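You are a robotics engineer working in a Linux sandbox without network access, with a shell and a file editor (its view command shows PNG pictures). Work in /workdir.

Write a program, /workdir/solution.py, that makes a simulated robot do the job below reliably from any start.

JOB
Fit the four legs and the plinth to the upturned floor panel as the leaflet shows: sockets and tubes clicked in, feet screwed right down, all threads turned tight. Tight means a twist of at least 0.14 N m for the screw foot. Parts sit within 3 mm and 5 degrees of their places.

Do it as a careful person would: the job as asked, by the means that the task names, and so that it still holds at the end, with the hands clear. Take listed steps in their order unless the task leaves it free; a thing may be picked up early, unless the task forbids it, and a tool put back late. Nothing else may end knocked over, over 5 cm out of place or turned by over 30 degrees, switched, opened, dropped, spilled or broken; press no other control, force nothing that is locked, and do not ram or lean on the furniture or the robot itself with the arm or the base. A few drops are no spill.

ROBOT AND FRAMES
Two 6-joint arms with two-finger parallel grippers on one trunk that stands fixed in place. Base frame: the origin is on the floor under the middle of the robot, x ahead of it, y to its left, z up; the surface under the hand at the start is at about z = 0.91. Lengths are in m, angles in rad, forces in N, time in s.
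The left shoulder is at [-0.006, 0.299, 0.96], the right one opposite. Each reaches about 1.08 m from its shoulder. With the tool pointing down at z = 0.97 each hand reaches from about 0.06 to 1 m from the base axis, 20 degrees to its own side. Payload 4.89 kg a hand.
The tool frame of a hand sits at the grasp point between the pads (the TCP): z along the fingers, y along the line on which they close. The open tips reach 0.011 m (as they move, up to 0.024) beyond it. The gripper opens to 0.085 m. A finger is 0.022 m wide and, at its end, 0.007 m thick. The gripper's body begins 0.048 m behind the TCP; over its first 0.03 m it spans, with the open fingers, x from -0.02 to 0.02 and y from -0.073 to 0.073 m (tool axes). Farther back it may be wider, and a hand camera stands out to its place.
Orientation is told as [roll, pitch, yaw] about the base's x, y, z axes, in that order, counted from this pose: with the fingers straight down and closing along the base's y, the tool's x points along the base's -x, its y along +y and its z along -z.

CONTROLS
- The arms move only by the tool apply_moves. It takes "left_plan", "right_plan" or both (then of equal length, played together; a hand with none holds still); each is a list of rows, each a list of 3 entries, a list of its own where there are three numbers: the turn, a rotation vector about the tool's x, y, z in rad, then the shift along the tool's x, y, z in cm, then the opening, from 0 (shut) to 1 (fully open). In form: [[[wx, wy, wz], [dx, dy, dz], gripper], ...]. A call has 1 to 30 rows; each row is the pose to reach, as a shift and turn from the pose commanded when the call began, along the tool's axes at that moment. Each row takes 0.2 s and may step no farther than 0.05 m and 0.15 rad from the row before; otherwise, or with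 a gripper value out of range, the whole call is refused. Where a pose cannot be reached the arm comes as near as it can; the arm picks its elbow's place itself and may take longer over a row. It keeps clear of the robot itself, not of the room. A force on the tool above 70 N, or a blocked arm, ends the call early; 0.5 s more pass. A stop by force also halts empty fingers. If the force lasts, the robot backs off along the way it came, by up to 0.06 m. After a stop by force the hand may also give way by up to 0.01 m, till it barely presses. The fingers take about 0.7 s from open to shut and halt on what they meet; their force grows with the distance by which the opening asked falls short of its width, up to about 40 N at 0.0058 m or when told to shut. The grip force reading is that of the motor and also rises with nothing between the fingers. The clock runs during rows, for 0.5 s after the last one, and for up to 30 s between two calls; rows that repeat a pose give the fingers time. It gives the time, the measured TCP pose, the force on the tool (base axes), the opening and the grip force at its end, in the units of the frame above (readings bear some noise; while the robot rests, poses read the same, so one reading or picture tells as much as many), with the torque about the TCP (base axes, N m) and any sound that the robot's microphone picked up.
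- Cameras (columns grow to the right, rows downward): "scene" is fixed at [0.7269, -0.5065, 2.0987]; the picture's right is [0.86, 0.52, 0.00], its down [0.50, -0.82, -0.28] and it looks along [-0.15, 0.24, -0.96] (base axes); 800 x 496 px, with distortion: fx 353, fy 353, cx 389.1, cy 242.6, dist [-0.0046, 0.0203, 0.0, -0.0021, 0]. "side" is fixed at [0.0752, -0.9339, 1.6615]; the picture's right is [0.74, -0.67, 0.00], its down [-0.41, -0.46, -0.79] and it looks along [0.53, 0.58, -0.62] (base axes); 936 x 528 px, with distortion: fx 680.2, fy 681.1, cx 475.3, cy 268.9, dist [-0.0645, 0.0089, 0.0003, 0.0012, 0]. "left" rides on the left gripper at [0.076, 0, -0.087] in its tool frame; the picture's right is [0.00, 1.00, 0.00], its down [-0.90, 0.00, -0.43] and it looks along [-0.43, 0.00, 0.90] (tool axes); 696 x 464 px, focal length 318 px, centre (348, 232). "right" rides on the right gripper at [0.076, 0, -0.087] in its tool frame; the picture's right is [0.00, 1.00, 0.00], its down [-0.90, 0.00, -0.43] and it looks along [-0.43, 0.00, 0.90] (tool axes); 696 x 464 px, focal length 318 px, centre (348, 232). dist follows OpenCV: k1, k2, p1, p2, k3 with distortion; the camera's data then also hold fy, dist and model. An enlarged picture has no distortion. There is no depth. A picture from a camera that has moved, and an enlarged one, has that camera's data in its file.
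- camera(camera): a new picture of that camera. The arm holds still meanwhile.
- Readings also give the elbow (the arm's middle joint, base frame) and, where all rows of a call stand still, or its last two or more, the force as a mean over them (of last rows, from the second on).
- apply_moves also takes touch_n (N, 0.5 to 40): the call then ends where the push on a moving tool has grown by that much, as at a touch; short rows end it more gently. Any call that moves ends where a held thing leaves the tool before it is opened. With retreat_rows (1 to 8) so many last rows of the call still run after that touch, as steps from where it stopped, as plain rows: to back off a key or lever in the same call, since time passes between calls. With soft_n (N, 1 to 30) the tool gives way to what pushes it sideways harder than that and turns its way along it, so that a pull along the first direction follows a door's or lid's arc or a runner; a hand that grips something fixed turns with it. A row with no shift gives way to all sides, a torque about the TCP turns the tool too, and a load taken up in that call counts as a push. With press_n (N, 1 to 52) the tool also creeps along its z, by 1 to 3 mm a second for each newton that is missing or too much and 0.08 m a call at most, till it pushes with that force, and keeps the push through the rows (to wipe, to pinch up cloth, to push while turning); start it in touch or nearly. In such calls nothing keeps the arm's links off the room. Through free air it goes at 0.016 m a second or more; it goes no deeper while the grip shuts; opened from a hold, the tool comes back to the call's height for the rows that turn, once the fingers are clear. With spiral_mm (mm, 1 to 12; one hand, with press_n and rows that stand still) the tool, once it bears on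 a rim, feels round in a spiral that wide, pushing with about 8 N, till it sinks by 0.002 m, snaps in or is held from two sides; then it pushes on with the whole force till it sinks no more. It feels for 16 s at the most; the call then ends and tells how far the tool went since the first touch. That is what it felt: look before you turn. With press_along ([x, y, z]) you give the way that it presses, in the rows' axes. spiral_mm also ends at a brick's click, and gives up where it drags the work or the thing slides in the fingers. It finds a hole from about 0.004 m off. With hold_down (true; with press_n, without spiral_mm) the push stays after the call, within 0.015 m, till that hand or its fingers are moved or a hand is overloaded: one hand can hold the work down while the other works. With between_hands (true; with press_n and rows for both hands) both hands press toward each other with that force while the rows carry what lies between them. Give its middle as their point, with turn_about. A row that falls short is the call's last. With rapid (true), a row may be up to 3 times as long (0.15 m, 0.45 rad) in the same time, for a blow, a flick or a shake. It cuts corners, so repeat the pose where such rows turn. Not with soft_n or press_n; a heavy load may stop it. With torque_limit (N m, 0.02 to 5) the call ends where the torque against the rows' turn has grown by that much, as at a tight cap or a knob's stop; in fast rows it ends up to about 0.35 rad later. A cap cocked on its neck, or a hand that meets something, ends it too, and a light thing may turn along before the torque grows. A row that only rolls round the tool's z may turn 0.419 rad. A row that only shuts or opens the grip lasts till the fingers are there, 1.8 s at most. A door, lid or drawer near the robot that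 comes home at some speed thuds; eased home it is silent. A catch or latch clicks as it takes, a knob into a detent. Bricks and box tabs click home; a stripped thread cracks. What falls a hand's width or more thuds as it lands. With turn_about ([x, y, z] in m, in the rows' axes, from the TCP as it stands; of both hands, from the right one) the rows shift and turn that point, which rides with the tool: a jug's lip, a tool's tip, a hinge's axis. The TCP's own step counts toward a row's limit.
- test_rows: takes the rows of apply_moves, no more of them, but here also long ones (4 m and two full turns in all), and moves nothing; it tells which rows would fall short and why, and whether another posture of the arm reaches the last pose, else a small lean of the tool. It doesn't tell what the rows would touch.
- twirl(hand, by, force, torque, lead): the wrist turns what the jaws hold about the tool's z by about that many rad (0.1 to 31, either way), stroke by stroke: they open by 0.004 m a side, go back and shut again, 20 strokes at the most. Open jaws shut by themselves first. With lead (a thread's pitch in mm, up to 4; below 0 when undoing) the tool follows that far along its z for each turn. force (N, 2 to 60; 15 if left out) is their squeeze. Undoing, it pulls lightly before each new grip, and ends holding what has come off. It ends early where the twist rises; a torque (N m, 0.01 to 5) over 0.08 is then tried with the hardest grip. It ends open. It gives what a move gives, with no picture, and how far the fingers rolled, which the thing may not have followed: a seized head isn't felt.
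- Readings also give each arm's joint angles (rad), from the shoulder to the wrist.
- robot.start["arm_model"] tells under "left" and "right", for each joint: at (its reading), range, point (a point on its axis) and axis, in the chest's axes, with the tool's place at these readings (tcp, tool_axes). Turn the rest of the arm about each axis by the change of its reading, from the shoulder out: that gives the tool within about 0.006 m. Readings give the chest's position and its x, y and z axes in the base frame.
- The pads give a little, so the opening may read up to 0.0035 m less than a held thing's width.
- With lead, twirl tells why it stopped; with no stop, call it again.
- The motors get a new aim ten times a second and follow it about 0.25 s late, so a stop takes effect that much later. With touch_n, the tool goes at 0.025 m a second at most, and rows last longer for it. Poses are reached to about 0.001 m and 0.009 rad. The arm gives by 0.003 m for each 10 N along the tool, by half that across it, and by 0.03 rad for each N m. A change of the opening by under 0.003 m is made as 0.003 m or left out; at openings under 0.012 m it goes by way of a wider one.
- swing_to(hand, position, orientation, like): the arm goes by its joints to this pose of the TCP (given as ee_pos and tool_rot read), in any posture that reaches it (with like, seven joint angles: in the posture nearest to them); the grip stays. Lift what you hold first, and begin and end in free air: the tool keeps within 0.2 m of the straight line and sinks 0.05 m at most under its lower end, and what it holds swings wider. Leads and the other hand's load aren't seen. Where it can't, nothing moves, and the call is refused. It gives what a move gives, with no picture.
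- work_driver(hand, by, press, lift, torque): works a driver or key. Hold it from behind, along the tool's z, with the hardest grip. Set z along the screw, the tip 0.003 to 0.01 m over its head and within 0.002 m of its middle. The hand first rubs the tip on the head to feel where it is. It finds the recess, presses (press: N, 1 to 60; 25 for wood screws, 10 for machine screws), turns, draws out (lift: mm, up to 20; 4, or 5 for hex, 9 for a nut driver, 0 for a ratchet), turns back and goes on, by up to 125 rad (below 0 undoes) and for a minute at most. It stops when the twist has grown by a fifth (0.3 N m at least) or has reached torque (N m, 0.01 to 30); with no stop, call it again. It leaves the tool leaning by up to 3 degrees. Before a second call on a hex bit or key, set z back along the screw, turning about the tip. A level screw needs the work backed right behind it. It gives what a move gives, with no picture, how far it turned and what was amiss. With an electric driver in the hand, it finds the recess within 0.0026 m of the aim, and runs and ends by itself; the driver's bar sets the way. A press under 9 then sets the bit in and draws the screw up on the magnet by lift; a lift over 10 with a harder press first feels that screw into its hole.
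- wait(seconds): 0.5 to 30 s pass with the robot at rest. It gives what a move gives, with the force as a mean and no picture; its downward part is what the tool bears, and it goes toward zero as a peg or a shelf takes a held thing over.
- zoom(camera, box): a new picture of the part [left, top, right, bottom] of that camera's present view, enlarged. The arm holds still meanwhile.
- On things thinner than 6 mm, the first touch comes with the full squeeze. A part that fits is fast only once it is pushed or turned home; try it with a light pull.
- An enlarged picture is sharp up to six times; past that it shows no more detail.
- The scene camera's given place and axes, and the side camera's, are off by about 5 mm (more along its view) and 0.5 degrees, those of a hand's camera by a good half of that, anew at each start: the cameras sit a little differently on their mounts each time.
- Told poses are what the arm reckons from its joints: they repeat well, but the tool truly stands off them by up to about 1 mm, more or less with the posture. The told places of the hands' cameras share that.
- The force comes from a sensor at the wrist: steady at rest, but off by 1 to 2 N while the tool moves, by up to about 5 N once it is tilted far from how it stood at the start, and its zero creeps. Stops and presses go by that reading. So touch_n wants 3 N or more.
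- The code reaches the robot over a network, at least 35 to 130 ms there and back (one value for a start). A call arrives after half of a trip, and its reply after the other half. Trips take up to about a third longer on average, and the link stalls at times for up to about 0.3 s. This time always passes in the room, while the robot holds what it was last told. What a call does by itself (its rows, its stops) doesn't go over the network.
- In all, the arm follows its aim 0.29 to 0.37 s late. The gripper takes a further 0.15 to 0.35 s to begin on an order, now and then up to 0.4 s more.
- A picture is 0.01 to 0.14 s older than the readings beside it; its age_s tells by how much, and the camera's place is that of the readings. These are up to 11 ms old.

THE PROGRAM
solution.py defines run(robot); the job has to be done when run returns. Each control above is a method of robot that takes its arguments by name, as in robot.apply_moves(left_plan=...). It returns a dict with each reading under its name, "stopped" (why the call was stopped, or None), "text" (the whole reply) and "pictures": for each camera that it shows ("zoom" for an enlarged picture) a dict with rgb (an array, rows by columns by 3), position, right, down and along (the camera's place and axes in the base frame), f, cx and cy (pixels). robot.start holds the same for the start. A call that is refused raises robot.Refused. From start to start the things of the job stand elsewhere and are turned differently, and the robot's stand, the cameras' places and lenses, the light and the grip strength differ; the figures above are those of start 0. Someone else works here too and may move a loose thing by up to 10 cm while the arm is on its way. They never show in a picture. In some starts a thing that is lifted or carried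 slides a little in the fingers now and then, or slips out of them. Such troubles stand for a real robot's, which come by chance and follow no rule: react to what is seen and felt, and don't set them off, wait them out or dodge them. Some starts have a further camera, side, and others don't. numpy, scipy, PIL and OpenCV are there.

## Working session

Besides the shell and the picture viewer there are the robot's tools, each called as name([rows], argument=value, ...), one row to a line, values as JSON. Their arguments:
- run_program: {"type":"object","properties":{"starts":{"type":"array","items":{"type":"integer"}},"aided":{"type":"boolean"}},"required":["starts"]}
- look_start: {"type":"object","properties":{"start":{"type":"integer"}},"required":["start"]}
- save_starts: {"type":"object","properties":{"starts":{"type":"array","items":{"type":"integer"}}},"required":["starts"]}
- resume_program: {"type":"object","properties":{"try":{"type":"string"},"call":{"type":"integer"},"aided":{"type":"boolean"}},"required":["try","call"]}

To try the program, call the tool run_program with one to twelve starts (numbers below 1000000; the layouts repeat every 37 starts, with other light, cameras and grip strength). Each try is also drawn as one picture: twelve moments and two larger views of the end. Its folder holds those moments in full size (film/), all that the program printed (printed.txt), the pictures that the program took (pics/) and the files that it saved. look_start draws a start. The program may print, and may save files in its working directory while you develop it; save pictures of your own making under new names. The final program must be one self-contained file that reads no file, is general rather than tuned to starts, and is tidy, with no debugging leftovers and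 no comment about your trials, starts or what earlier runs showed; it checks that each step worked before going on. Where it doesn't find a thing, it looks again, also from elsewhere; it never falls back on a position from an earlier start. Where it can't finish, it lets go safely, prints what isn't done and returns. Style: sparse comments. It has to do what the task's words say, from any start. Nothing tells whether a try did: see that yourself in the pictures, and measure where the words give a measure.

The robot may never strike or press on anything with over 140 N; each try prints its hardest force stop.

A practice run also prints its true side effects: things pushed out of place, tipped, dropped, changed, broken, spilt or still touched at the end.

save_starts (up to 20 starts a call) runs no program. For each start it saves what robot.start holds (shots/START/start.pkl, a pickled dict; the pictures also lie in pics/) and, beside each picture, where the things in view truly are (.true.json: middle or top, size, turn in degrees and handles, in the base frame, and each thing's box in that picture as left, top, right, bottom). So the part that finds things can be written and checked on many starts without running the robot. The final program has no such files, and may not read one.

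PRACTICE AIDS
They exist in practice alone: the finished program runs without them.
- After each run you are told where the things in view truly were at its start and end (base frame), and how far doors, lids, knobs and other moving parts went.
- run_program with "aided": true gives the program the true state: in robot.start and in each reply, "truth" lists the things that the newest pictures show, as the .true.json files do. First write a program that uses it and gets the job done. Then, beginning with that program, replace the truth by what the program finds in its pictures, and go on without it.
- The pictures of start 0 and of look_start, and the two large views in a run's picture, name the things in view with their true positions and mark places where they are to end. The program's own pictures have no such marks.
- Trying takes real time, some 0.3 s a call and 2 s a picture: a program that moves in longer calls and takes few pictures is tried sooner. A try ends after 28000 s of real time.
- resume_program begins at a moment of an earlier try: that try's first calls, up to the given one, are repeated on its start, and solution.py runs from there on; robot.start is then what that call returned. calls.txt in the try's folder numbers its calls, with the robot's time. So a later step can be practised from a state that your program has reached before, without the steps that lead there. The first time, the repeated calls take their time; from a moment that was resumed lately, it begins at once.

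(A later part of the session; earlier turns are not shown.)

```bash
cd /workdir; cat src/g_feet.py src/z_job.py dev/log.py
```

```text
# ---------------------------------------------------------------- screwing the feet down

TIGHT = 0.22


class Screwer(Fitter):
    """Screws feet down with one hand and tightens them while the other holds the tube."""

    def stroke(self, arm, hole, bulk, height=0.0, enough=4.0):
        """Where the longest free clockwise turn of the hand round a foot begins, and its angle."""
        best, step = (None, 0), 0.15
        spins = self.seat(FOOT, hole) @ turn(EZ, -np.arange(0, 4 * np.pi, step)) @ along(EZ, 0.044 + height)
        for lean in rad([0, -12, 12, -24, 24, -36, 36]):
            T = spins @ turn(EY, lean) @ TOP @ along(EZ, -0.011)
            free = arm.clearance(T, HOLD[FOOT].width + 0.016, self.bodies([(FOOT, hole)]), bulk) > 0.003
            free &= arm.solve(T @ along(EZ, -0.035))[1] & (np.abs(arm.solve(T)[0][:, 5]) < 2.9)
            run = max(np.split(np.arange(len(T)), np.flatnonzero(~free)), key=len)[1:]
            if (len(run) - 1) * step > best[1] + 0.3:
                best = T[run[0]], (len(run) - 1) * step
            if best[1] >= enough:
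                break
        return best

    def take(self, arm, T, width, back=0.035):
        """Comes up to a fitted part with open fingers."""
        arm.opening = width + 0.016
        self.travel(arm, T @ along(EZ, -back))
        if self.move(arm, T, 0.01, touch_n=6):
            raise Mishap(f'the {arm.name} hand met something at a leg')

    def squeeze(self, arm, width):
        self.grip(0, arm)
        if abs(arm.gap - width) > 0.004:
            raise Mishap(f'the {arm.name} hand did not grip the leg')

    def round_foot(self, hole, T, angle, step, lead=PITCH):
        seat = self.seat(FOOT, hole)
        angles = np.linspace(0, angle, int(np.ceil(angle / step)) + 1)
        return seat @ turn(EZ, -angles) @ along(EZ, -lead * angles / (2 * np.pi)) @ inv(seat) @ T

    def nip(self, arm, hole, free):
        """Turns the gripped foot on in small steps and lets go; tells whether it was tight."""
        for _ in range(9):
            self.play({arm: self.round_foot(hole, arm.T, 0.02, 0.02, 0)[1:]})
            twist = arm.torque[2]
            log('nip', twist - free)
            if twist - free > TIGHT + 0.03:
                break
        self.grip(HOLD[FOOT].width + 0.014, arm)
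        log('twist', twist - arm.torque[2])
        return twist - arm.torque[2] > TIGHT

    def run_down(self, arm, hole, height):
        """Turns the foot until it is down; tells whether it got tight before its tube slipped round."""
        width = HOLD[FOOT].width
        start, angle = self.stroke(arm, hole, self.other(arm).bulk(), height)
        if angle < 1:
            raise Mishap('there is no room to turn a foot')
        log('stroke', angle, np.degrees(np.arccos(-start[2, 2] * 0.99999)), 1e3 * height)
        self.take(arm, start, width)
        done, needed, angle = 0, 2 * np.pi * height / PITCH, angle - 0.2
        while True:
            near = done > needed - 2
            stretch = min(angle, needed + 3 - done if near else needed - 1.5 - done)
            step = 0.1 if near else 0.3 if start[2, 2] < -0.999 else 0.15
            rows = self.round_foot(hole, along(EZ, -min(done * PITCH / (2 * np.pi), height)) @ start, stretch, step)
            if done:
                self.travel_round(arm, hole, rows[0])
            free = arm.torque[2]
            self.squeeze(arm, width)
            stopped = self.play({arm: rows[1:]}, rapid=True, torque_limit=0.2)
            log('turned', stretch, arm.torque[2] - free, arm.force, stopped=stopped and stopped[:40])
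            done += stretch
            if stopped or done > needed + 2.5:
                break
            self.grip(width + 0.014, arm)
        tight = self.nip(arm, hole, free)
        self.move(arm, arm.T @ along(EZ, -0.035))
        return tight

    def travel_round(self, arm, hole, T):
        """Turns the open hand back round the foot to that pose."""
        change = T @ inv(arm.T)
        angle = np.arctan2(change[1, 0], change[0, 0]) % (2 * np.pi)
        self.play({arm: self.round_foot(hole, T, angle, 0.35 if T[2, 2] < -0.999 else 0.15, 0)[::-1]}, rapid=True)

    def plan_tightening(self, hole):
        """The arm that holds the tube and its pose, and the stroke of the other."""
        hold, plans = HOLD[TUBE], []
        grips = grid(rad([-90, -75, -60, 60, 75, 90]), [0.07, 0.085, 0.095], [0], np.arange(24) * np.pi / 12, [0], [0])
        T = self.seat(TUBE, hole) @ turn(EZ, grips[:, 3]) @ hold.tool(grips) @ along(EZ, -0.004)
        for holder in self.arms:
            room = np.min([self.room(holder, T @ along(EZ, -back), hold.width + 0.016, [(TUBE, hole)]) for back in (0, 0.025, 0.05)], 0)
            cost = strain(holder, T) + 100 * (0.012 - room).clip(0)
            for i in np.argsort(np.where(room > 0.003, cost, np.inf))[:min(14, (room > 0.003).sum())]:
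                bulk = np.concatenate(holder.balls(T[i], hold.width + 0.016))
                start, angle = self.stroke(self.other(holder), hole, bulk, enough=1.5)
                if angle > 0.5:
                    plans.append((cost[i] + 3 * (1 + start[2, 2]) - 0.7 * min(angle, 1.8), holder, T[i], start, angle))
        if not plans:
            raise Mishap('there is no room for both hands at a leg')
        return min(plans, key=lambda plan: plan[0])[1:]

    def tighten(self, hole):
        holder, T, start, angle = self.plan_tightening(hole)
        arm, width = self.other(holder), HOLD[FOOT].width
        log('tighten', angle, np.degrees(np.arccos(-start[2, 2] * 0.99999)), np.degrees(np.arccos(-T[2, 2])), holder=holder.name)
        self.clear_away(arm)
        self.take(holder, T, HOLD[TUBE].width, 0.05)
        self.squeeze(holder, HOLD[TUBE].width)
        start = self.round_foot(hole, start, 0.15, 0.15, 0)[-1]
        self.take(arm, start, width)
        rows, tight = self.round_foot(hole, start, angle - 0.45, 0.03, 0), False
        for _ in range(int(12 / angle) + 1):
            free = arm.torque[2]
            self.squeeze(arm, width)
            stopped = self.play({arm: rows[1:]}, torque_limit=0.12)
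            log('held turn', np.degrees(rotvec(inv(start) @ arm.T)), stopped=stopped and stopped[:40])
            tight = self.nip(arm, hole, free)
            if tight:
                break
            self.move(arm, start)
        self.grip(HOLD[TUBE].width + 0.016, holder)
        self.move(arm, arm.T @ along(EZ, -0.035))
        self.clear_away(arm)
        self.move(holder, holder.T @ along(EZ, -0.05))
        return tight

    def screw_down(self, hole):
        arm, height = self.check_leg(hole)
        tight = self.run_down(arm, hole, THREAD if height > 0.75 * THREAD else max(height, 0))
        arm, height = self.check_leg(hole)
        if not tight and self.tighten(hole):
            tight, height = True, self.check_leg(hole)[1]
        if not tight or height > 0.003:
            raise Mishap('a foot is not yet down and tight')
        self.secured.add((FOOT, hole))

# ---------------------------------------------------------------- the job

class Job(Screwer):

    def recover(self):
        """Gets the hands free and away from the work after a mishap."""
        for arm in self.arms:
            if arm.load and abs(arm.gap - arm.width) > 0.004:
                arm.load = []
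                self.disturbed.append(arm.T[:3, 3])
            if not arm.load and arm.opening == 0:
                self.grip(arm.gap + 0.014, arm)
        for arm in self.arms:
            if arm.T[2, 3] < 1.15:
                self.move(arm, along(EZ, 0.05) @ arm.T if arm.load else arm.T @ along(EZ, -0.04), 0.01, touch_n=15)

    def persist(self, step, done, tries):
        for _ in range(tries):
            if done():
                return
            try:
                step()
            except Mishap as mishap:
                print(f'Trying again: {mishap}.')
                self.recover()
        if not done():
            raise Mishap('too many tries')

    def advance(self, shape):
        for arm in self.arms:
            if arm.load:
                return self.lay_down(arm)
        standing = [hole for hole in self.fitted[shape] if (shape, hole) not in self.secured]
        if not standing:
            self.fit_next(shape)
        elif shape is FOOT:
            self.screw_down(standing[0])
        elif self.press_home(shape, standing[0]):
            self.secured.add((shape, standing[0]))

    def fit_all(self, shape):
        self.persist(lambda: self.advance(shape), lambda: all((shape, h) in self.secured for h in range(len(HOLES))), 14)


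def run(robot):
    job = Job(robot)
    job.take_stock()
    for shape in PARTS:
        job.fit_all(shape)
    for arm in job.arms:
        job.clear_away(arm)

import pickle as _pk, time as _tm, traceback as _tb
_S=dict(truth=[],t=0,n=0,pic=0,job=None,pics=[])
_LOG=open('log.txt','w')
_print=print
def print(*a):
    _print(*a); _LOG.write('%6.1f #%d !! '%(_S['t'],_S['n'])+' '.join(map(str,a))+'\n'); _LOG.flush()
def log(tag,*vals,body=None,**kw):
    out=[tag]+[(str(np.round(v,2 if np.abs(v).max()<3 else 1).tolist()) if not isinstance(v,str) else v) for v in vals]+[f'{k}={v}' for k,v in kw.items() if v]
    if body is not None:
        c=[t for t in _S['truth'] if body.shape.name in t['name']]
        if c:
            t=min(c,key=lambda t:norm(t['centre']-body.middle))
            out.append('ERR %s tilt %.1f/%s'%((1e3*(body.middle-t['centre'])).round(1).tolist(),np.degrees(np.arccos(body.T[2,2].clip(-1,1))),t['tilt']))
    j=_S['job']
    if tag in('target','panel') and j:
        c=[t for t in _S['truth'] if t['name']=='unit floor panel']
        if c: out.append('PERR %s'%(1e3*(j.panel[:2,3]-c[0]['centre'][:2])).round(1).tolist())
    _LOG.write('%6.1f #%d p%d '%(_S['t'],_S['n'],_S['pic'])+' '.join(out)+'\n'); _LOG.flush()
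class _Rb:
    def __init__(s,r): s.r=r; s.start=r.start; s.Refused=r.Refused
    def __getattr__(s,k):
        f=getattr(s.r,k)
        def g(**a):
            j=_S['job']
            if j: _pk.dump(_state(j),_S['sf']); _S['sf'].flush()
            r=f(**a); _S['n']+=1; _S['t']=r.get('t',_S['t'])
            if r.get('truth'): t=r['truth']; _S['truth']=t['things'] if isinstance(t,dict) else t
            if k=='camera':
                _S['pic']+=1; d=dict(r['pictures'][a['camera']]); d['rgb']=cv2.imencode('.png',d['rgb'])[1] if _KEEP else None
                _pk.dump(dict(n=_S['n'],pic=_S['pic'],cam=a['camera'],data=d,truth=_S['truth'],state=_state(j)),_S['pf']); _S['pf'].flush()
            if r.get('stopped') and k=='apply_moves' and not any(o in a for o in('touch_n','torque_limit','press_n')): log('STOP',r['stopped'])
            for x in r['text'].splitlines():
                if x.startswith(('heard','row')) or 'short' in x: log('TEXT',x[:200])
            return r
        return g
_KEEP=True
_SH={s.name:s for s in PARTS+(TRAY,LEAFLET,SHELF.shape,UNSEEN.shape)}
def _bodies(bs): return [(b.shape.name,b.T,b.score) for b in bs if b.shape.name in _SH]
def _state(j):
    return dict(n=_S['n'],panel=j.panel,plinth=j.plinth,plinth_fitted=j.plinth_fitted,furniture=_bodies(j.furniture),loose=_bodies(j.loose),
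        fitted={s.name:set(h) for s,h in j.fitted.items()},secured={(s.name,h) for s,h in j.secured},
        arms=[dict(name=a.name,lens=a.lens,opening=a.opening,width=a.width,gap=a.gap,T=a.T,load=_bodies(a.load)) for a in j.arms])
def _mk(l):
    out=[]
    for n,T,sc in l: b=Body(_SH[n],T); b.score=sc; out.append(b)
    return out
def _restore(j,d):
    j.panel,j.plinth,j.plinth_fitted=d['panel'],d['plinth'],d['plinth_fitted']; j.furniture=[SHELF]+_mk(d['furniture'][1:]); j.loose=_mk(d['loose'])
    j.fitted={_SH[n]:h for n,h in d['fitted'].items()}; j.secured={(_SH[n],h) for n,h in d['secured']}
    for a,e in zip(j.arms,d['arms']): a.lens,a.opening,a.width,a.load=e['lens'],e['opening'],e['width'],_mk(e['load'])
_init=Job.__init__
def _init2(j,robot):
    _init(j,robot); _S['job']=j
    if 'RESUME' in globals():
        f=open('/workdir/runs/%s/states.pkl'%RESUME[0],'rb')
        while True:
            d=_pk.load(f)
            if d['n']>=RESUME[1]: break
        _restore(j,d); _S['n']=RESUME[1]; j.take_stock=lambda:None; j.fixed_cameras=['scene']
Job.__init__=_init2
_run=run
def run(robot):
    _S['sf']=open('states.pkl','wb'); _S['pf']=open('pics.pkl','wb')
    try: _run(_Rb(robot))
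    except Exception: print(_tb.format_exc()[-900:])
    print('end t=%.0f calls %d pics %d cpu %.0f'%(_S['t'],_S['n'],_S['pic'],_tm.process_time()))
```

```bash
cd /workdir; cat src/c_vision.py
```

```text
# ---------------------------------------------------------------- pictures

CAMERA = pose((0.076, 0, -0.087), axes(np.array([-0.4309, 0, 0.9024]), EY))


# How a thing's edge shows on the way out: weights of brightening, darkening and warming.
TONES = {'hole': (14, -14, 0), 'dark': (13, 8, 16), 'grey': (0, 0, 20)}


def nudge(T, change):
    return T @ pose(change[:3]) @ turn(change[3:])


class Picture:
    def __init__(self, data, arm=None, other=None):
        self.rgb = data['rgb'].astype(np.float32)
        self.size = np.array(self.rgb.shape[1::-1])
        self.f = np.array([data['f'], data.get('fy', data['f'])])
        self.centre = np.array([data['cx'], data['cy']]) - 0.5
        self.dist = data.get('dist')
        self.told = pose(data['position'], axes(np.array(data['along']), np.array(data['right'])))
        self.arm = arm
        self.aim(arm.lens if arm else np.zeros(6))
        self.fingers = np.zeros(self.rgb.shape[:2], np.uint8)
        if arm:
            self.mask_fingers(self.told @ inv(CAMERA), arm.gap)
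        if other:
            self.mask_fingers(other.T, other.gap)
            for ball in np.concatenate(other.balls(other.T, other.gap)):
                if ball[3] > 0.02 and (ball[:3] - self.eye) @ self.T[:3, 2] > ball[3]:
                    self.paint(self.fingers, ball[:3] + ball[3] * heading(np.arange(12) * np.pi / 6) @ axes(ball[:3] - self.eye, self.T[:3, 0]).T)

    def mask_fingers(self, tool, gap):
        for side in (1, -1):
            balls = finger_balls(gap, side)
            boxes = balls[:, None, :3] + grid([-1, 1], [-1, 1], [-1, 1]) * (balls[:, None, 3:] + 0.0015)
            for group in (boxes[:27], boxes[[12, 14, 24, 26, 27, 28]], boxes[27:]):
                self.paint(self.fingers, place(tool, group.reshape(-1, 3)))
        self.paint(self.fingers, place(tool, Solid((0, 0, -0.064), (0.021, 0.06, 0.009)).corners))

    def aim(self, lens):
        self.T = nudge(self.told, lens)
        self.eye = self.T[:3, 3]

    def project(self, points):
        v = (points - self.eye) @ self.T[:3, :3]
        xy = v[..., :2] / np.maximum(v[..., 2:], 0.01)
        if self.dist is not None:
            k1, k2, p1, p2, k3 = self.dist
            r2 = np.minimum((xy * xy).sum(-1, keepdims=True), 2)
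            xy = xy * (1 + r2 * (k1 + r2 * (k2 + r2 * k3)) + 2 * (xy @ [p2, p1])[..., None]) + r2 * [p2, p1]
        return xy * self.f + self.centre

    def scale(self, point):
        return self.f[0] / max((point - self.eye) @ self.T[:3, 2], 0.02)

    def paint(self, mask, corners):
        uv = np.clip(self.project(corners), -4000, 4000)
        cv2.fillConvexPoly(mask, cv2.convexHull((uv * 16).astype(np.int32)), 1, shift=4)

    def cover(self, bodies):
        mask = np.zeros_like(self.fingers)
        for body in bodies:
            for piece in body.shape.pieces:
                self.paint(mask, place(body.T, piece))
        return mask

    def pick(self, image, uv, outside=0):
        u, v = np.rint(uv[..., 0]).astype(int), np.rint(uv[..., 1]).astype(int)
        inside = (u >= 0) & (v >= 0) & (u < self.size[0]) & (v < self.size[1])
        return np.where(inside, image[v * inside, u * inside], outside)

    def sample(self, image, uv):
        return cv2.remap(image, uv.astype(np.float32), None, cv2.INTER_LINEAR, borderMode=cv2.BORDER_REPLICATE)

    def shows(self, points):
        return self.pick(self.fingers, self.project(points), 1) == 0

    @cached_property
    def warmth(self):
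        """Red over blue: high on wood, low on everything that belongs to the job."""
        smooth = np.log(cv2.GaussianBlur(self.rgb, (0, 0), 1.2) + 6)
        return smooth[..., 0] - smooth[..., 2]

    @cached_property
    def light(self):
        return np.log(cv2.GaussianBlur(self.rgb.mean(2), (0, 0), 0.8) + 40)

    def outline(self, body):
        """Points on the body's outline, and its outward direction there in the picture."""
        points, normals = [np.zeros((0, 3))], [np.zeros((0, 2))]
        if body.shape.facing and body.shape.facing * unit(self.eye - body.middle) @ body.T[:3, 2] < 0.25:
            return points[0], normals[0]
        for piece in body.shape.pieces:
            corners = place(body.T, piece)
            uv = self.project(corners)
            hull = cv2.convexHull(uv.astype(np.float32), returnPoints=False)[:, 0]
            side = uv[np.roll(hull, -1)] - uv[hull]
            length = np.r_[0, np.cumsum(norm(side, axis=1))]
            count = int(np.clip(length[-1] / 3, 4, 240))
            marks = (np.arange(count) + 0.5) * length[-1] / count
            i = np.clip(np.searchsorted(length, marks) - 1, 0, len(hull) - 1)
            t = ((marks - length[i]) / np.maximum(length[i + 1] - length[i], 1e-9))[:, None]
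            points.append(corners[hull[i]] * (1 - t) + corners[np.roll(hull, -1)[i]] * t)
            normals.append(unit(side[i][:, ::-1] * [1, -1]))
        points, normals = np.concatenate(points), np.concatenate(normals)
        if len(body.shape.pieces) == 1:
            return points, normals
        free = self.pick(self.cover([body]), self.project(points) + 2.5 * normals) == 0
        return points[free], normals[free]

    def in_view(self, points, normals, hidden, screens):
        """Which outline points are clear of the hidden pixels and not behind one of the screens."""
        uv = self.project(points)
        free = np.all([self.pick(hidden, uv + offset * normals, 1) == 0 for offset in (-3, 0, 4)], 0)
        rays = points + np.geomspace(0.006, 0.11, 10)[:, None, None] * unit(self.eye - points)
        for body in screens:
            free &= body.distance(rays).min(0) > 0
        return free

    def edges(self, body, hidden, reach, screens=()):
        """Outline points in view, their normals, how far out the edge lies (px) and how clear it is."""
        points, normals = self.outline(body)
        free = self.in_view(points, normals, hidden, screens)
        points, normals = points[free], normals[free]
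        if len(points) < 5:
            return None
        offsets = span(reach + 1, 0.5)
        across = self.project(points)[:, None] + offsets[:, None] * normals[:, None]
        light, warmth = (p[:, 2:] - p[:, :-2] for p in (self.sample(self.light, across), self.sample(self.warmth, across)))
        brighter, darker, warmer = TONES[body.shape.tone]
        rise, offsets = np.where(light > 0, brighter, -darker) * light + warmer * warmth, offsets[1:-1]
        peaks = (rise[:, 1:-1] >= rise[:, :-2]) & (rise[:, 1:-1] > rise[:, 2:])
        best = 1 + (peaks * rise[:, 1:-1].clip(0) * np.exp(-(offsets[1:-1] / reach) ** 2)).argmax(1)
        before, top, after = (rise[np.arange(len(best)), best + k] for k in (-1, 0, 1))
        found = offsets[best] + np.clip(0.25 * (after - before) / np.maximum(2 * top - before - after, 1e-6), -0.5, 0.5)
        return points, normals, found, np.clip(top, 0, 1) * peaks.any(1)


def robust_step(J, offsets, weights, drift, spread, scatter):
    """The change that explains the offsets best, with outliers discounted and a prior spread."""
    J, step = J * spread, np.zeros(len(spread))
    for width in (3 * scatter, 1.5 * scatter, scatter, scatter):
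        w = weights / (1 + ((offsets - J @ step) / width) ** 2) / 2
        step = np.linalg.solve(J.T @ (J * w[:, None]) + np.eye(len(spread)), J.T @ (w * offsets) - drift / spread)
    return step * spread


def edge_slopes(picture, points, normals, frame):
    """How far the outline moves outward in the picture for each shift and turn in the frame."""
    directions = frame[:3, :3].T[:, None]
    moves = np.concatenate([np.broadcast_to(directions, (3, len(points), 3)), np.cross(directions, points - frame[:3, 3])])
    return ((picture.project(points + 1e-5 * moves) - picture.project(points)) * normals).sum(-1).T / 1e-5


def fit(pictures, shapes, T, spread, others=(), reaches=(0.008, 0.005, 0.003, 0.002), frame=None):
    """Moves the shapes' pose onto their edges; gives it and the share of the outline that agrees.

    spread: how far the pose may shift along and turn about the frame's axes.
    """
    if frame is None:
        frame = pose(place(T, shapes[0].middle[None])[0])
    offset, drift, spread = inv(frame) @ T, np.zeros(6), np.maximum(spread, 1e-6)
    hidden = [p.fingers | p.cover(b for b in others if b.shape.tone == 'dark') for p in pictures]
    screens = [b for b in others if b.shape.tone != 'dark']
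    shapes = list(shapes) + shapes[0].mouths
    agreement = 0
    for reach in reaches:
        T, rows = nudge(frame, drift) @ offset, []
        for picture, mask in zip(pictures, hidden):
            pixels = float(np.clip(reach * picture.scale(frame[:3, 3]), 2, 30))
            for shape in shapes:
                darker = [Body(s, T) for s in shapes if s.tone == 'dark' and shape.tone == 'grey']
                found = picture.edges(Body(shape, T), mask | picture.cover(darker) if darker else mask, pixels, screens)
                if found:
                    J = edge_slopes(picture, found[0], found[1], pose(drift[:3] @ frame[:3, :3].T) @ frame)
                    rows.append(np.c_[J, found[2], found[3], np.full(len(J), max(pixels / 4, 0.6))])
        if not rows:
            return T, 0
        rows = np.concatenate(rows)
        step = robust_step(rows[:, :6], rows[:, 6], rows[:, 7], drift, spread, rows[:, 8])
        drift = drift + step
        miss = rows[:, 6] - rows[:, :6] @ step
        agreement = (rows[:, 7] * np.exp(-0.5 * (miss / (2 * rows[:, 8])) ** 2)).sum() / (len(rows) + 10)
    return nudge(frame, drift) @ offset, agreement


def calibrate(pictures, panel):
    """Finds how each hand camera sits on its mount, together with the panel, from the holes."""
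    arms = list(dict.fromkeys(p.arm for p in pictures))
    spread = np.r_[[0.01, 0.01, 1e-6, 1e-6, 1e-6, 0.03], np.tile([0.003] * 3 + [0.006] * 3, len(arms))]
    drift = np.zeros(len(spread))
    for shape, reach in [(PANEL, 12), (PANEL, 8), (PANEL, 5), (BORES, 5), (BORES, 3), (BORES, 2), (BORES, 2)]:
        blocks = []
        for picture in pictures:
            found = picture.edges(Body(shape, nudge(panel, drift[:6])), picture.fingers, reach)
            if found:
                J, column = np.zeros((len(found[0]), len(spread))), 6 + 6 * arms.index(picture.arm)
                J[:, :6] = edge_slopes(picture, found[0], found[1], panel)
                J[:, column:column + 6] = -edge_slopes(picture, found[0], found[1], picture.T)
                blocks.append(np.c_[J, found[2], found[3]])
        if not blocks:
            return panel, 0
        rows = np.concatenate(blocks)
        bias = np.median(rows[:, -2]) if shape is BORES else 0
        drift += robust_step(rows[:, :-2], rows[:, -2] - bias, rows[:, -1], drift, spread, reach / 4)
        for i, arm in enumerate(arms):
            arm.lens = drift[6 + 6 * i:12 + 6 * i].copy()
        for picture in pictures:
            picture.aim(picture.arm.lens)
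    return nudge(panel, drift[:6]), np.mean(rows[:, -1] * (np.abs(rows[:, -2] - bias) < 1))


def plate_search(pictures, corner, sides, poses, band):
    """The pose at which a grey rectangle stands out best against wood, and how well it does."""
    t = np.linspace(0.06, 0.94, 10)[:, None]
    a, b = np.array(sides)
    rim = corner + np.array([t * a, t * a + b, t * b, t * b + a])
    outward = np.array([-unit(b), unit(b), -unit(a), unit(a)])[:, None] * band
    scores = np.zeros(len(poses))
    for part in np.array_split(np.arange(len(poses)), 1 + len(poses) // 4000):
        inner, outer = (place(poses[part], (rim + k * outward).reshape(-1, 3)) for k in (-1, 1))
        for p in pictures:
            warmth = np.where(p.fingers, np.nan, p.warmth)
            contrast = p.pick(warmth, p.project(outer), np.nan) - p.pick(warmth, p.project(inner), np.nan)
            scores[part] += np.nan_to_num(np.clip(contrast / 0.3, -1, 1)).mean(1) / len(pictures)
    return poses[scores.argmax()], scores.max()


def layouts(T, dx, dy, yaw):
    g = grid(dx, dy, yaw)
    return pose(T[:3, 3] + g * [1, 1, 0]) @ turn(EZ, g[:, 2]) @ pose(R=T[:3, :3])


def find_panel(pictures, near, reach, swing):
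    corner, sides = np.array([-0.150, -0.182, 0]), (0.300 * EX, 0.364 * EY)
    T, _ = plate_search(pictures, corner, sides, layouts(near, span(reach, 0.015), span(reach, 0.015), span(swing, 0.1)), 0.016)
    T, score = plate_search(pictures, corner, sides, layouts(T, span(0.015, 0.003), span(0.015, 0.003), span(0.1, 0.02)), 0.007)
    return T, score


def blue_bar(pictures, panel):
    """How much bluer than the panel the place of the bar beside FRONT is."""
    strip = grid(np.arange(0.110, 0.145, 0.001), np.r_[-0.14:-0.06:0.005, 0.06:0.14:0.005], [0])
    total = 0
    for p in pictures:
        uv = p.project(place(panel, strip))
        warmth = np.where(p.shows(place(panel, strip)), p.pick(p.warmth, uv), 0).reshape(35, -1)
        total += (np.median(warmth, 0) - warmth.min(0)).mean()
    return total


def find_tray(pictures, panel):
    """The tray lies about under the panel; its holders show as light blocks with dark holes."""
    holes = grid([0.123, -0.098], [0.26, 0.35, -0.26, -0.35], [0.017])
    rims = holes[:, None] + heading(np.arange(8) * np.pi / 4) * 0.019
    poses = layouts(pose(panel[:3, 3] * [1, 1, 0] + TRAY_Z * EZ), span(0.11, 0.003), span(0.11, 0.003), span(0.06, 0.015))
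    ground = grid(span(0.36, 0.002), span(0.54, 0.002), [0])
    views = []
    for p in pictures:
        points = ground + panel[:3, 3]
        red = np.log(p.pick(cv2.GaussianBlur(p.rgb[..., 0], (0, 0), 1), p.project(points)) + 8)
        red = red.reshape(361, -1).astype(np.float32)
        ring = np.min([np.roll(red, d, (0, 1)) for d in np.rint((rims[0] - holes[0])[:, :2] / 0.002).astype(int)], 0)
        views.append(np.where(p.shows(points).reshape(red.shape), np.clip(ring - red, 0, 0.5), 0))
    spots = cv2.GaussianBlur(np.sum(views, 0), (0, 0), 2)
    cells = np.rint((place(poses, holes)[..., :2] - panel[:2, 3] + [0.36, 0.54]) / 0.002).astype(int)
    scores = np.sqrt(spots[cells[..., 0], cells[..., 1]]).sum(1)
    return poses[(scores - 3 * norm(poses[:, :2, 3] - panel[:2, 3], axis=1)).argmax()]


def find_leaflet(pictures, panel):
    lean = turn(EY, 0.42)
    corner, sides = -0.21 * EY, (0.42 * EY, 0.29 * lean[:3, 2])
    near = pose(panel[:3, 3] * [1, 1, 0] + [0.35, -0.5, TABLE_Z]) @ turn(EZ, -0.2)
    T, _ = plate_search(pictures, corner, sides, layouts(near, span(0.22, 0.015), span(0.22, 0.015), span(0.6, 0.08)), 0.02)
    return T @ lean



def inward(mask):
    return cv2.distanceTransform(mask.astype(np.uint8), cv2.DIST_L2, 3)


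def dark_depth(picture, ground, greys):
    """How far each pixel lies inside a patch that may be a part (px, below 0 outside, nan if unknown)."""
    scale, free = picture.scale(ground.mean(0)), picture.fingers == 0
    seen = picture.pick(picture.warmth, picture.project(ground[picture.shows(ground)]))
    cool = free & (picture.warmth < (np.percentile(seen, 80) if len(seen) else 0.5) - 0.25)
    backdrop = cool & (inward(inward(cool) < 0.04 * scale) < 0.046 * scale)
    light = np.log(cv2.GaussianBlur(picture.rgb.mean(2), (0, 0), 1) + 5)
    regions = [free & (inward(picture.cover([body]) == 0) < 2.5) for body in greys]
    grey = np.any(regions, 0)
    wood, tone, size = (free & ~backdrop & ~grey).astype(np.float32), light + 6 * picture.warmth, (int(0.15 * scale) | 1,) * 2
    patch = tone < cv2.blur(tone * wood, size) / (cv2.blur(wood, size) + 1e-6) - 0.9
    for region in regions:
        if region.any():
            patch[region] = light[region] < np.median(light[region]) - 0.55
    patch = cv2.morphologyEx((patch & free).astype(np.uint8), cv2.MORPH_OPEN, np.ones((3, 3)))
    patch = cv2.morphologyEx(patch, cv2.MORPH_CLOSE, np.ones((5, 5)))
    depth = inward(patch) - inward(patch == 0)
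    return np.where(free & (grey | ~backdrop), depth - 0.5 * np.sign(depth), np.nan)


def attitudes(shape):
    """Poses with the shape's middle at the origin and its axis in all directions."""
    steps = [(0, 1), (25, 8), (47, 12), (70, 16), (90, 18), (110, 16), (145, 8), (180, 1)]
    directions = np.concatenate([leaning(rad(np.full(n, tilt)), np.arange(n) * 2 * np.pi / n) for tilt, n in steps])
    if shape is TUBE:
        directions = np.r_[[EZ], leaning(rad(np.full(18, 90)), np.arange(18) * np.pi / 18), directions[9:21]]
    return pose(R=axes(directions, np.array([0.83, 0.55, 0.07]))) @ pose(-shape.middle)


def guesses(pictures, depths, seed, shape):
    """The attitudes and places near the seed whose outlines follow the patches best."""
    poses = attitudes(shape)
    corners = place(poses, shape.corners)
    reach = (0.025, 0.01) if shape is TUBE else (0.015, 0.015)
    bearings = turn(EZ, np.arctan2(poses[:, 1, 2], poses[:, 0, 2]))
    shifts = place(bearings, grid(span(reach[0], 0.005), span(reach[1], 0.005), [0, 0.008, 0.017, 0.026]))
    middles = seed * [1, 1, 0] + (TABLE_Z - corners[..., 2].min(1))[:, None] * EZ
    corners = corners + middles[:, None]
    cost = np.zeros(shifts.shape[:2])
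    for picture, depth in zip(pictures, depths):
        extreme = (picture.project(corners) @ heading(np.arange(16) * np.pi / 8)[:, :2].T).argmax(1)
        rim = np.take_along_axis(corners, extreme[..., None], 1)
        if shape is TUBE:
            rim = np.concatenate([rim, (rim + np.roll(rim, 1, 1)) / 2], 1)
        inside = picture.pick(depth, picture.project(rim[:, None] + shifts[:, :, None]), np.nan) / picture.scale(seed)
        cost += np.nan_to_num(np.where(inside > 0, np.minimum(inside, 0.005), np.minimum(-inside, 0.012)), nan=0.003).mean(-1)
    return [(cost[i, k] / len(pictures), shape, pose(middles[i] + shifts[i, k]) @ poses[i]) for i, k in enumerate(cost.argmin(1))]


def fit_part(pictures, part, others, reaches=(0.009, 0.006, 0.004, 0.002)):
    T, agreement = fit(pictures, [part.shape], part.T, [0.01, 0.01, 0.01, 0.25, 0.25, 0.25], others, reaches)
    return Body(part.shape, T), agreement


def by_rings(pictures, tube, others=()):
    """The tube turned and slid so that its three light rings are at the top end, and how clear they are."""
    marks = np.arange(-0.02, 0.134, 0.0005)
    response = np.zeros(len(marks))
    for picture in pictures:
        eye = place(inv(tube.T), picture.eye[None])[0]
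        around = 0.0155 * heading(np.arctan2(eye[1], eye[0]) + span(0.7, 0.1))
        uv = picture.project(place(tube.T, around[:, None] + marks[:, None] * EZ))
        seen = picture.pick(picture.fingers | picture.cover(b for b in others if b.shape.tone == 'dark'), uv, 1) == 0
        light = picture.sample(np.log(picture.rgb.mean(2) + 10), uv)
        profile = np.where(seen.sum(0) > 4, (light * seen).sum(0) / seen.sum(0).clip(1), np.nan)
        rings, gaps, beside = ([np.roll(profile, k) for k in ks] for ks in ((-8, 0, 8), (-4, 4), (-13, 13)))
        contrast = np.nan_to_num(np.min(rings, 0) - (np.mean(gaps, 0) + np.max(beside, 0)) / 2).clip(0, 0.25)
        response += np.max([np.roll(contrast, k) - 0.005 * abs(k) for k in range(-3, 4)], 0) / len(pictures)
    near_end = np.abs(np.abs(marks - tube.shape.middle[2]) - 0.0473) < 0.022
    best = (response * near_end).argmax()
    flip = turn(EX, np.pi * (marks[best] < tube.shape.middle[2]))
    return Body(TUBE, tube.T @ along(EZ, marks[best]) @ flip @ along(EZ, 0.0097 - TUBE.height)), response[best]


def filling(pictures, depths, part, others):
    """The share of the part's outline that has a dark patch inside it and none outside."""
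    marks = []
    for picture, depth in zip(pictures, depths):
        points, normals = picture.outline(part)
        uv, step = picture.project(points), 0.004 * picture.scale(part.middle) * normals
        inner, outer = (np.nan_to_num(np.sign(picture.pick(depth, uv + k * step, np.nan))) for k in (-1, 1))
        outer[picture.pick(picture.cover(b for b in others if b.shape.tone == 'dark'), uv + step) > 0] = -1
        free = picture.in_view(points, normals, picture.fingers, [b for b in others if b.shape.tone != 'dark'])
        marks.append(np.where(free, np.where(inner < 0, -1, inner * (1 - outer) / 2), 0.2))
    return np.concatenate(marks).mean()


def overlap(a, b):
    balls = a.shape.balls
    return -(b.distance(place(a.T, balls[:, :3])) - balls[:, 3]).min()


def find_parts(pictures, centre, half, known):
    """The loose parts within that distance of the centre, each with a score."""
    ground = centre * [1, 1, 0] + grid(span(half[0], 0.004), span(half[1], 0.004), [TRAY_Z])
    depths = [dark_depth(p, ground[::7], [b for b in known if b.shape is PANEL]) for p in pictures]
    points = ground[:, None] + np.array([0.006, 0.018, 0.03, 0.045])[:, None] * EZ
    inside = np.array([p.pick(d, p.project(points), np.nan) / p.scale(centre) for p, d in zip(pictures, depths)])
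    thick = np.where((~np.isnan(inside)).sum(0) >= 2, np.nan_to_num(inside, nan=1).min(0), 0)
    points, thick, found = points[thick > 0.008], thick[thick > 0.008], []
    apart = np.all([b.distance(points) > 0.004 for b in known if b.shape is not TRAY], 0)
    points, thick = points[apart], thick[apart]
    for _ in range(60):
        if not len(points):
            break
        seed = points[thick.argmax()]
        apart = norm((points - seed)[:, :2], axis=1) > 0.02
        points, thick = points[apart], thick[apart]
        found += [g for shape in PARTS for g in sorted(guesses(pictures, depths, seed, shape), key=lambda g: g[0])[:6]]
    tried, scored = [], []
    for cost, shape, T in sorted(found, key=lambda g: g[0]):
        part = Body(shape, T)
        near = [(c, b) for c, b in tried if norm(b.middle - part.middle) < 0.022]
        if cost > min([0.0048] + [c + 0.0013 for c, _ in near]) or len(near) >= 8 or any(
                b.shape is shape and b.T[:3, 2] @ T[:3, 2] > 0.92 for _, b in near):
            continue
        tried.append((cost, part))
        part, agreement = fit_part(pictures, part, known)
        scored.append((agreement + filling(pictures, depths, part, known), part))
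    parts = []
    for _, part in sorted(scored, key=lambda s: -s[0]):
        if all(overlap(part, b) < 0.006 for b in parts + known if b.shape is not TRAY):
            parts.append(part)
    scored = []
    for part in parts:
        others = known + [b for b in parts if b is not part]
        ringed, clear = by_rings(pictures, part, others) if part.shape is TUBE else (part, 1)
        part, agreement = fit_part(pictures, ringed if clear > 0.03 else part, others, (0.003, 0.002, 0.002))
        scored.append((agreement + filling(pictures, depths, part, others) - 0.4 * (clear < 0.03), part))
    return scored


def fit_plinth(pictures, T, others, spread=(0.01, 0.01, 0.005, 0.01, 0.02, 0.05), reaches=(0.012, 0.008, 0.005, 0.003, 0.002)):
    return fit(pictures, PLINTH, T, spread, others, reaches)


def find_plinth(pictures, near, reach, others):
    """The upright plinth near that pose, whichever way it faces, and how well it agrees."""
    corner, sides = -0.2 * EY, (0.4 * EY, BOARD_TOP * EZ)
    board, _ = plate_search(pictures, corner, sides, layouts(near, span(reach, 0.015), span(reach, 0.02), span(0.45, 0.075)), 0.02)
    board, _ = plate_search(pictures, corner, sides, layouts(board, span(0.016, 0.004), span(0.02, 0.005), span(0.08, 0.02)), 0.01)
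    board = fit(pictures, [BOARD], board @ along(EX, -BOARD_X), (0.01, 0.01, 0.005, 0.01, 0.01, 0.05), others)[0] @ along(EX, BOARD_X)
    ways = [board @ turn(EZ, angle) @ along(EX, -BOARD_X) for angle in (0, np.pi)]
    clips = [fit(pictures, PLINTH[1:], T, np.full(6, 0.002), others + [Body(BOARD, T)], (0.003, 0.002))[1] for T in ways]
    T, agreement = fit_plinth(pictures, ways[np.argmax(clips)], others, reaches=(0.004, 0.003, 0.002))
    return T, min(agreement, max(clips))
```

```bash
cd /workdir; ls runs | tail -8; cat rv.py near.py; for s in 0 8; do echo == $s; cat runs/018_start$s/log.txt | cut -c1-220 | head -50; done
```

```text
017_start0
017_start1
017_start2
017_start4
018_start0
018_start11
018_start4
018_start8
# view logged pictures with the model drawn in:  rv.py run pic pic ...   (state at the next call is drawn)
from off import *
import sys
def stream(f):
    f=open(f,'rb'); out=[]
    while True:
        try: out.append(pickle.load(f))
        except EOFError: return out
ALL={s.name:s for s in PARTS+(TRAY,LEAFLET,SHELF.shape,UNSEEN.shape)}
def log(*a,**k): pass
class Rb:
    start={'pictures':{}}
for n,y in (('left',.56),('right',-.56)):
    Rb.start.update({n+'_tool_rot':[0,0,0],n+'_ee_pos':[.36,y,1.26],n+'_finger_gap':.085,n+'_wrist_force':[0,0,0],n+'_wrist_torque':[0,0,0]})
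def mk(l):
    out=[]
    for n,T,sc in l: b=Body(ALL[n],T); b.score=sc; out.append(b)
    return out
def job_of(d):
    j=Job(Rb); j.panel,j.plinth,j.plinth_fitted=d['panel'],d['plinth'],d['plinth_fitted']; j.furniture=[SHELF]+mk(d['furniture'][1:]); j.loose=mk(d['loose'])
    j.fitted={ALL[n]:h for n,h in d['fitted'].items()}; j.secured={(ALL[n],h) for n,h in d['secured']}
    for a,e in zip(j.arms,d['arms']): a.lens,a.opening,a.width,a.load,a.T,a.gap=e['lens'],e['opening'],e['width'],mk(e['load']),e['T'],e['gap']
    return j
class Run:
    def __init__(s,name):
        s.dir=glob.glob('/workdir/runs/'+name+'*')[0] if not glob.glob('/workdir/runs/'+name) else '/workdir/runs/'+name
        s.pics={p['pic']:p for p in stream(s.dir+'/pics.pkl')}; s.states={d['n']:d for d in stream(s.dir+'/states.pkl')}
    def pic(s,k,j=None):
        e=s.pics[k]; j0=job_of(e['state']); d=dict(e['data']); d['rgb']=cv2.imdecode(d['rgb'],1)
        a=[a for a in j0.arms if a.name==e['cam']]
        p=Picture(d,a[0],j0.other(a[0])) if a else Picture(d)
        return p
    def before(s,k): return job_of(s.pics[k]['state'])
    def after(s,k): return job_of(s.states.get(s.pics[k]['n'],s.pics[k]['state']))
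if __name__=='__main__':
    r=Run(sys.argv[1]); ims=[]
    for k in map(int,sys.argv[2:]):
        p=r.pic(k); j=r.after(k)
        im=draw(p,[b for b in j.scenery() if b.shape.name not in('unseen','leaflet')]+([Body(BORES,j.panel)] if j.panel is not None else []),gamma=.6,scale=1.15)
        m=cv2.resize(p.fingers,im.shape[1::-1],interpolation=0); im[(m>0)&(cv2.erode(m,np.ones((3,3)))==0)]=(0,0,255)
        cv2.putText(im,str(k),(5,25),0,.9,(0,255,255),2); ims.append(im)
    mont(ims,2 if len(ims)<7 else 3,size=(800,533) if len(ims)<7 else (600,400))
from rv import *
r=Run(sys.argv[1]); j=job_of(r.states[int(sys.argv[2])])
for a in j.arms:
    print(a.name,a.T[:3,3].round(4),a.T[:3,2].round(2),a.gap,np.degrees(a.solve(a.T)[0]).round(0))
    h,l=a.balls(a.T,a.gap,a.load); h=np.r_[h,l]
    for b in j.bodies():
        d=b.distance(h[:,:3])-h[:,3]
        if d.min()<.015: print('  ',b.shape.name,d.min().round(4),'ball',d.argmin(),'of',len(h)-len(l),'local',place(inv(a.T),h[d.argmin(),:3][None]).round(3),h[d.argmin(),3])
    print('   table',(h[:,2]-h[:,3]-TABLE_Z)[h[:,0]>.3].min().round(4))
== 0
  70.9 #46 p22 listed [0.57, -0.43, 0.94] found=[('socket', np.float64(1.77)), ('socket', np.float64(1.55)), ('tube', np.float64(1.75)), ('tube', np.float64(1.63)), ('foot', np.float64(1.8)), ('foot', np.float64(1.77))]
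  70.9 #46 p22 listed [0.57, 0.33, 0.94] found=[('socket', np.float64(1.77)), ('socket', np.float64(1.7)), ('socket', np.float64(1.55)), ('socket', np.float64(1.47)), ('tube', np.float64(1.75)), ('tube', np.float64(1.66)
  98.0 #51 p24 inspect socket 0.83 [0.81, 0.38, 0.66] ERR [-0.9, 0.3, -0.3] tilt 24.8/26
  98.0 #51 p24 plan 0.98 9.9 -15.0 [45.0, -4.0, 16.0, 0.0]
 101.0 #53 p25 before 0.87 0.22
 105.9 #55 p25 gripped 42.5
 122.1 #61 p27 in hand 0.76 [-0.29, 0.27, -0.01] [0.03, -0.2, 0.01] ERR [0.1, 0.0, -0.2] tilt 0.6/1
 122.1 #61 p27 panel 0.83 [0.04, -0.68] PERR [-0.4, 0.1]
 122.1 #61 p27 target 0.61 [0.74, 0.46, 0.03] PERR [-0.3, -0.6]
 126.3 #63 p27 lowered 4 [-0.42, 0.06, 0.62] [-0.7, 0.1, 1.1]
 127.8 #64 p27 press 32 [-1.9, -0.2, 22.7] 971.7
 129.2 #65 p27 press 48 [0.5, 0.4, 29.9] 967.1
 130.5 #66 p27 TEXT heard: snap
 130.5 #66 p27 press 50 [-2.1, -0.2, 42.9] 966.6 sounds=heard: snap
 143.5 #74 p29 inspect socket 0.87 [-1.17, -1.09, 0.83] ERR [-0.5, 0.3, 0.4] tilt 1.3/0
 143.5 #74 p29 plan 0.35 1.25 0.0 [42.0, 0.0, 16.0, 0.0]
 150.9 #77 p30 before 0.91 1.74
 155.8 #79 p30 gripped 42.2
 175.1 #86 p32 in hand 0.83 [3.2, 0.6, 3.1] [-0.04, -2.7, -0.0] ERR [-1.3, 1.3, -2.7] tilt 2.7/1
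 175.1 #86 p32 panel 0.84 [-1.65, -1.17] PERR [0.0, -0.0]
 175.1 #86 p32 target 0.65 [0.34, -0.28, -0.04] PERR [-1.6, -1.2]
 178.5 #88 p32 lowered 4 [0.1, 0.1, 8.0] [0.4, -0.3, 1.7]
 179.9 #89 p32 lowered 10 [0.2, 0.0, 8.0] [0.5, -0.2, 2.4]
 185.5 #90 p32 lowered None [-0.54, 2.58, -2.06] [0.3, -0.2, 1.8]
 187.1 #91 p32 press 32 [-3.2, 1.6, 21.7] 969.0
 188.4 #92 p32 TEXT heard: snap
 188.4 #92 p32 press 48 [-6.0, 3.1, 38.8] 968.1 sounds=heard: snap
 202.7 #100 p34 inspect socket 0.77 [0.37, 0.22, 0.97] ERR [-0.6, 0.2, 1.0] tilt 44.7/47
 202.7 #100 p34 plan 1.04 9.4 -35.3 [42.5, -6.7, 20.0, 0.1]
 205.6 #102 p35 before 0.79 0.68
 210.7 #104 p35 gripped 42.5
 223.8 #111 p37 in hand 0.82 [1.02, 0.84, 0.92] [0.0, -3.5, 0.0] ERR [0.9, 0.2, 0.3] tilt 3.4/2
 223.8 #111 p37 panel 0.67 [2.18, -0.99] PERR [-1.8, 1.1]
 223.8 #111 p37 target 0 [0.0, 0.0, 0.0] PERR [0.3, 0.1]
 225.6 #112 p37 TEXT left hand out of reach, approached as far as the arm can: row 3 (row 3: the arm would meet the other arm; short by 0.016 m and 0.017 rad)
 226.7 #113 p37 TEXT left hand out of reach, approached as far as the arm can: row 1 (row 1: the arm would meet the other arm; short by 0.046 m and 0.14 rad)
 227.7 #114 p37 TEXT left hand out of reach, approached as far as the arm can: row 1 (row 1: the arm would meet the other arm; short by 0.046 m and 0.14 rad)
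 227.7 #114 !! Trying again: the left hand did not get to its place.
 228.7 #115 p37 TEXT left hand out of reach, approached as far as the arm can: row 1 (row 1: the arm would meet the other arm; short by 0.007 m and 0.0 rad)
 232.8 #117 p37 TEXT right hand out of reach, approached as far as the arm can: row 1 (row 1: the arm would meet the other arm; short by 0.022 m and 0.052 rad)
 233.8 #118 p37 TEXT right hand out of reach, approached as far as the arm can: row 1 (row 1: the arm would meet the other arm; short by 0.044 m and 0.105 rad)
 234.7 #119 p37 TEXT right hand out of reach, approached as far as the arm can: row 1 (row 1: the arm would meet the other arm; short by 0.044 m and 0.105 rad)
 234.7 #119 !! Trying again: the right hand did not get to its place.
 235.7 #120 p37 TEXT left hand out of reach, approached as far as the arm can: row 1 (row 1: the arm would meet the other arm; short by 0.008 m and 0.0 rad)
 239.9 #122 p37 TEXT right hand out of reach, approached as far as the arm can: row 1 (row 1: the arm would meet the other arm; short by 0.029 m and 0.07 rad)
 240.8 #123 p37 TEXT right hand out of reach, approached as far as the arm can: row 1 (row 1: the arm would meet the other arm; short by 0.046 m and 0.105 rad)
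 241.8 #124 p37 TEXT right hand out of reach, approached as far as the arm can: row 1 (row 1: the arm would meet the other arm; short by 0.046 m and 0.105 rad)
 241.8 #124 !! Trying again: the right hand did not get to its place.
 242.7 #125 p37 TEXT left hand out of reach, approached as far as the arm can: row 1 (row 1: the arm would meet the other arm; short by 0.008 m and 0.0 rad)
 244.7 #126 p37 TEXT right hand out of reach, approached as far as the arm can: row 4 (row 4: the arm would meet the other arm; short by 0.006 m and 0.0 rad)
== 8
  71.8 #46 p22 listed [0.64, -0.38, 0.94] found=[('socket', np.float64(1.79)), ('socket', np.float64(1.39)), ('socket', np.float64(0.7)), ('tube', np.float64(1.8)), ('tube', np.float64(0.92)), ('foot', np.float64(1.75)),
  71.8 #46 p22 listed [0.64, 0.38, 0.94] found=[('socket', np.float64(1.79)), ('socket', np.float64(1.54)), ('socket', np.float64(1.44)), ('socket', np.float64(1.39)), ('tube', np.float64(1.89)), ('tube', np.float64(1.87
  99.1 #51 p24 inspect socket 0.85 [0.34, -0.59, -0.21] ERR [-1.7, 0.3, -0.9] tilt 2.2/0
  99.1 #51 p24 plan 0.36 2.23 0.0 [42.0, 0.0, 16.0, 0.0]
 101.2 #53 p25 before 0.91 0.18
 106.3 #55 p25 gripped 42.8
 121.7 #61 p27 in hand 0.82 [-2.22, 0.58, 1.56] [-0.0, 2.83, 0.0] ERR [-0.5, 0.9, -1.3] tilt 2.9/3
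 121.7 #61 p27 panel 0.72 [1.18, 1.52] PERR [-0.9, 0.3]
 121.7 #61 p27 target 0.59 [-1.58, 0.24, -0.03] PERR [0.3, 1.9]
 125.1 #63 p27 lowered 4 [0.5, -0.9, 7.1] [0.6, -1.5, -0.8]
 127.1 #64 p27 lowered 10 [0.71, -0.68, -0.72] [1.4, -4.4, 4.3]
 128.6 #65 p27 press 32 [-1.1, -6.0, 21.7] 968.4
 129.9 #66 p27 TEXT heard: snap
 129.9 #66 p27 press 48 [-3.5, -7.2, 35.2] 965.7 sounds=heard: snap
 144.3 #74 p29 inspect socket 0.79 [0.39, -0.45, -0.06] ERR [-0.7, 0.5, 0.1] tilt 2.1/0
 144.3 #74 p29 plan 0.36 2.09 0.0 [42.0, 0.0, 16.0, 0.0]
 146.6 #76 p30 before 0.87 0.17
 151.7 #78 p30 gripped 41.9
 170.3 #85 p32 in hand 0.7 [0.41, -0.26, -0.16] [0.15, -0.13, -0.01] ERR [-1.7, 0.2, -0.6] tilt 0.4/2
 170.3 #85 p32 panel 0.85 [-0.74, -0.44] PERR [-0.6, 1.4]
 170.3 #85 p32 target 0.69 [-0.73, -0.2, 0.22] PERR [-1.3, 1.0]
 175.5 #87 p32 lowered 4 [-0.19, -0.28, 0.74] [0.3, 0.3, 1.6]
 177.0 #88 p32 press 32 [-3.0, 1.1, 17.9] 968.2
 178.6 #89 p32 TEXT heard: snap
 178.6 #89 p32 press 48 [-6.2, 2.6, 37.0] 967.2 sounds=heard: snap
 193.1 #97 p34 inspect socket 0.77 [-0.13, -0.62, 0.95] ERR [-0.5, -0.2, 1.2] tilt 44.1/46
 193.1 #97 p34 plan 0.94 9.8 -34.4 [42.5, -6.5, 20.0, -0.2]
 195.8 #99 p35 before 0.84 1.19
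 200.9 #101 p35 gripped 42.8
 214.2 #108 p37 in hand 0.83 [1.32, -0.97, 2.29] [-0.1, -3.5, -0.1] ERR [-0.7, -0.7, -0.4] tilt 3.6/2
 214.2 #108 p37 panel 0.79 [-0.6, -0.15] PERR [-2.2, 0.5]
 214.2 #108 p37 target 0 [0.0, 0.0, 0.0] PERR [-2.8, 0.4]
 216.0 #109 p37 TEXT right hand out of reach, approached as far as the arm can: row 4 (row 4: the arm would meet the other arm; short by 0.043 m and 0.0 rad)
 219.5 #113 p39 panel 0.69 [1.24, -2.21] PERR [-2.8, 0.4]
 235.7 #119 p41 in hand 0.77 [-0.1, -0.16, 0.26] [-0.07, -0.59, -0.05] ERR [-0.9, -0.4, -0.6] tilt 0.5/2
 235.7 #119 p41 panel 0.86 [-1.38, 2.27] PERR [-1.6, -1.9]
 235.7 #119 p41 target 0 [1.89, -0.65, 0.03] PERR [-2.9, 0.4]
 235.7 #119 !! Trying again: no free way for the right hand.
 243.3 #122 p41 TEXT left hand out of reach, approached as far as the arm can: row 4 (row 4: the arm would meet the other arm; short by 0.024 m and 0.07 rad)
 244.3 #123 p41 TEXT left hand out of reach, approached as far as the arm can: row 1 (row 1: the arm would meet the other arm; short by 0.031 m and 0.07 rad)
 245.2 #124 p41 TEXT left hand out of reach, approached as far as the arm can: row 1 (row 1: the arm would meet the other arm; short by 0.031 m and 0.07 rad)
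 245.2 #124 !! Trying again: the left hand did not get to its place.
 247.3 #125 p41 TEXT left hand out of reach, approached as far as the arm can: row 4 (row 4: the arm would meet the other arm; short by 0.01 m and 0.0 rad)
 248.3 #126 p41 TEXT right hand out of reach, approached as far as the arm can: row 1 (row 1: the arm would meet the other arm; short by 0.01 m and 0.0 rad)
 249.8 #127 p41 TEXT left hand out of reach, approached as far as the arm can: row 1 (row 1: the arm would meet the other arm; short by 0.036 m and 0.07 rad)
 250.7 #128 p41 TEXT left hand out of reach, approached as far as the arm can: row 1 (row 1: the arm would meet the other arm; short by 0.036 m and 0.07 rad)
 251.7 #129 p41 TEXT left hand out of reach, approached as far as the arm can: row 1 (row 1: the arm would meet the other arm; short by 0.036 m and 0.07 rad)
 251.7 #129 !! Trying again: the left hand did not get to its place.
 252.7 #130 p41 TEXT left hand out of reach, approached as far as the arm can: row 1 (row 1: the arm would meet the other arm; short by 0.006 m and 0.0 rad)
 253.6 #131 p41 TEXT right hand out of reach, approached as far as the arm can: row 1 (row 1: the arm would meet the other arm; short by 0.01 m and 0.0 rad)
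```

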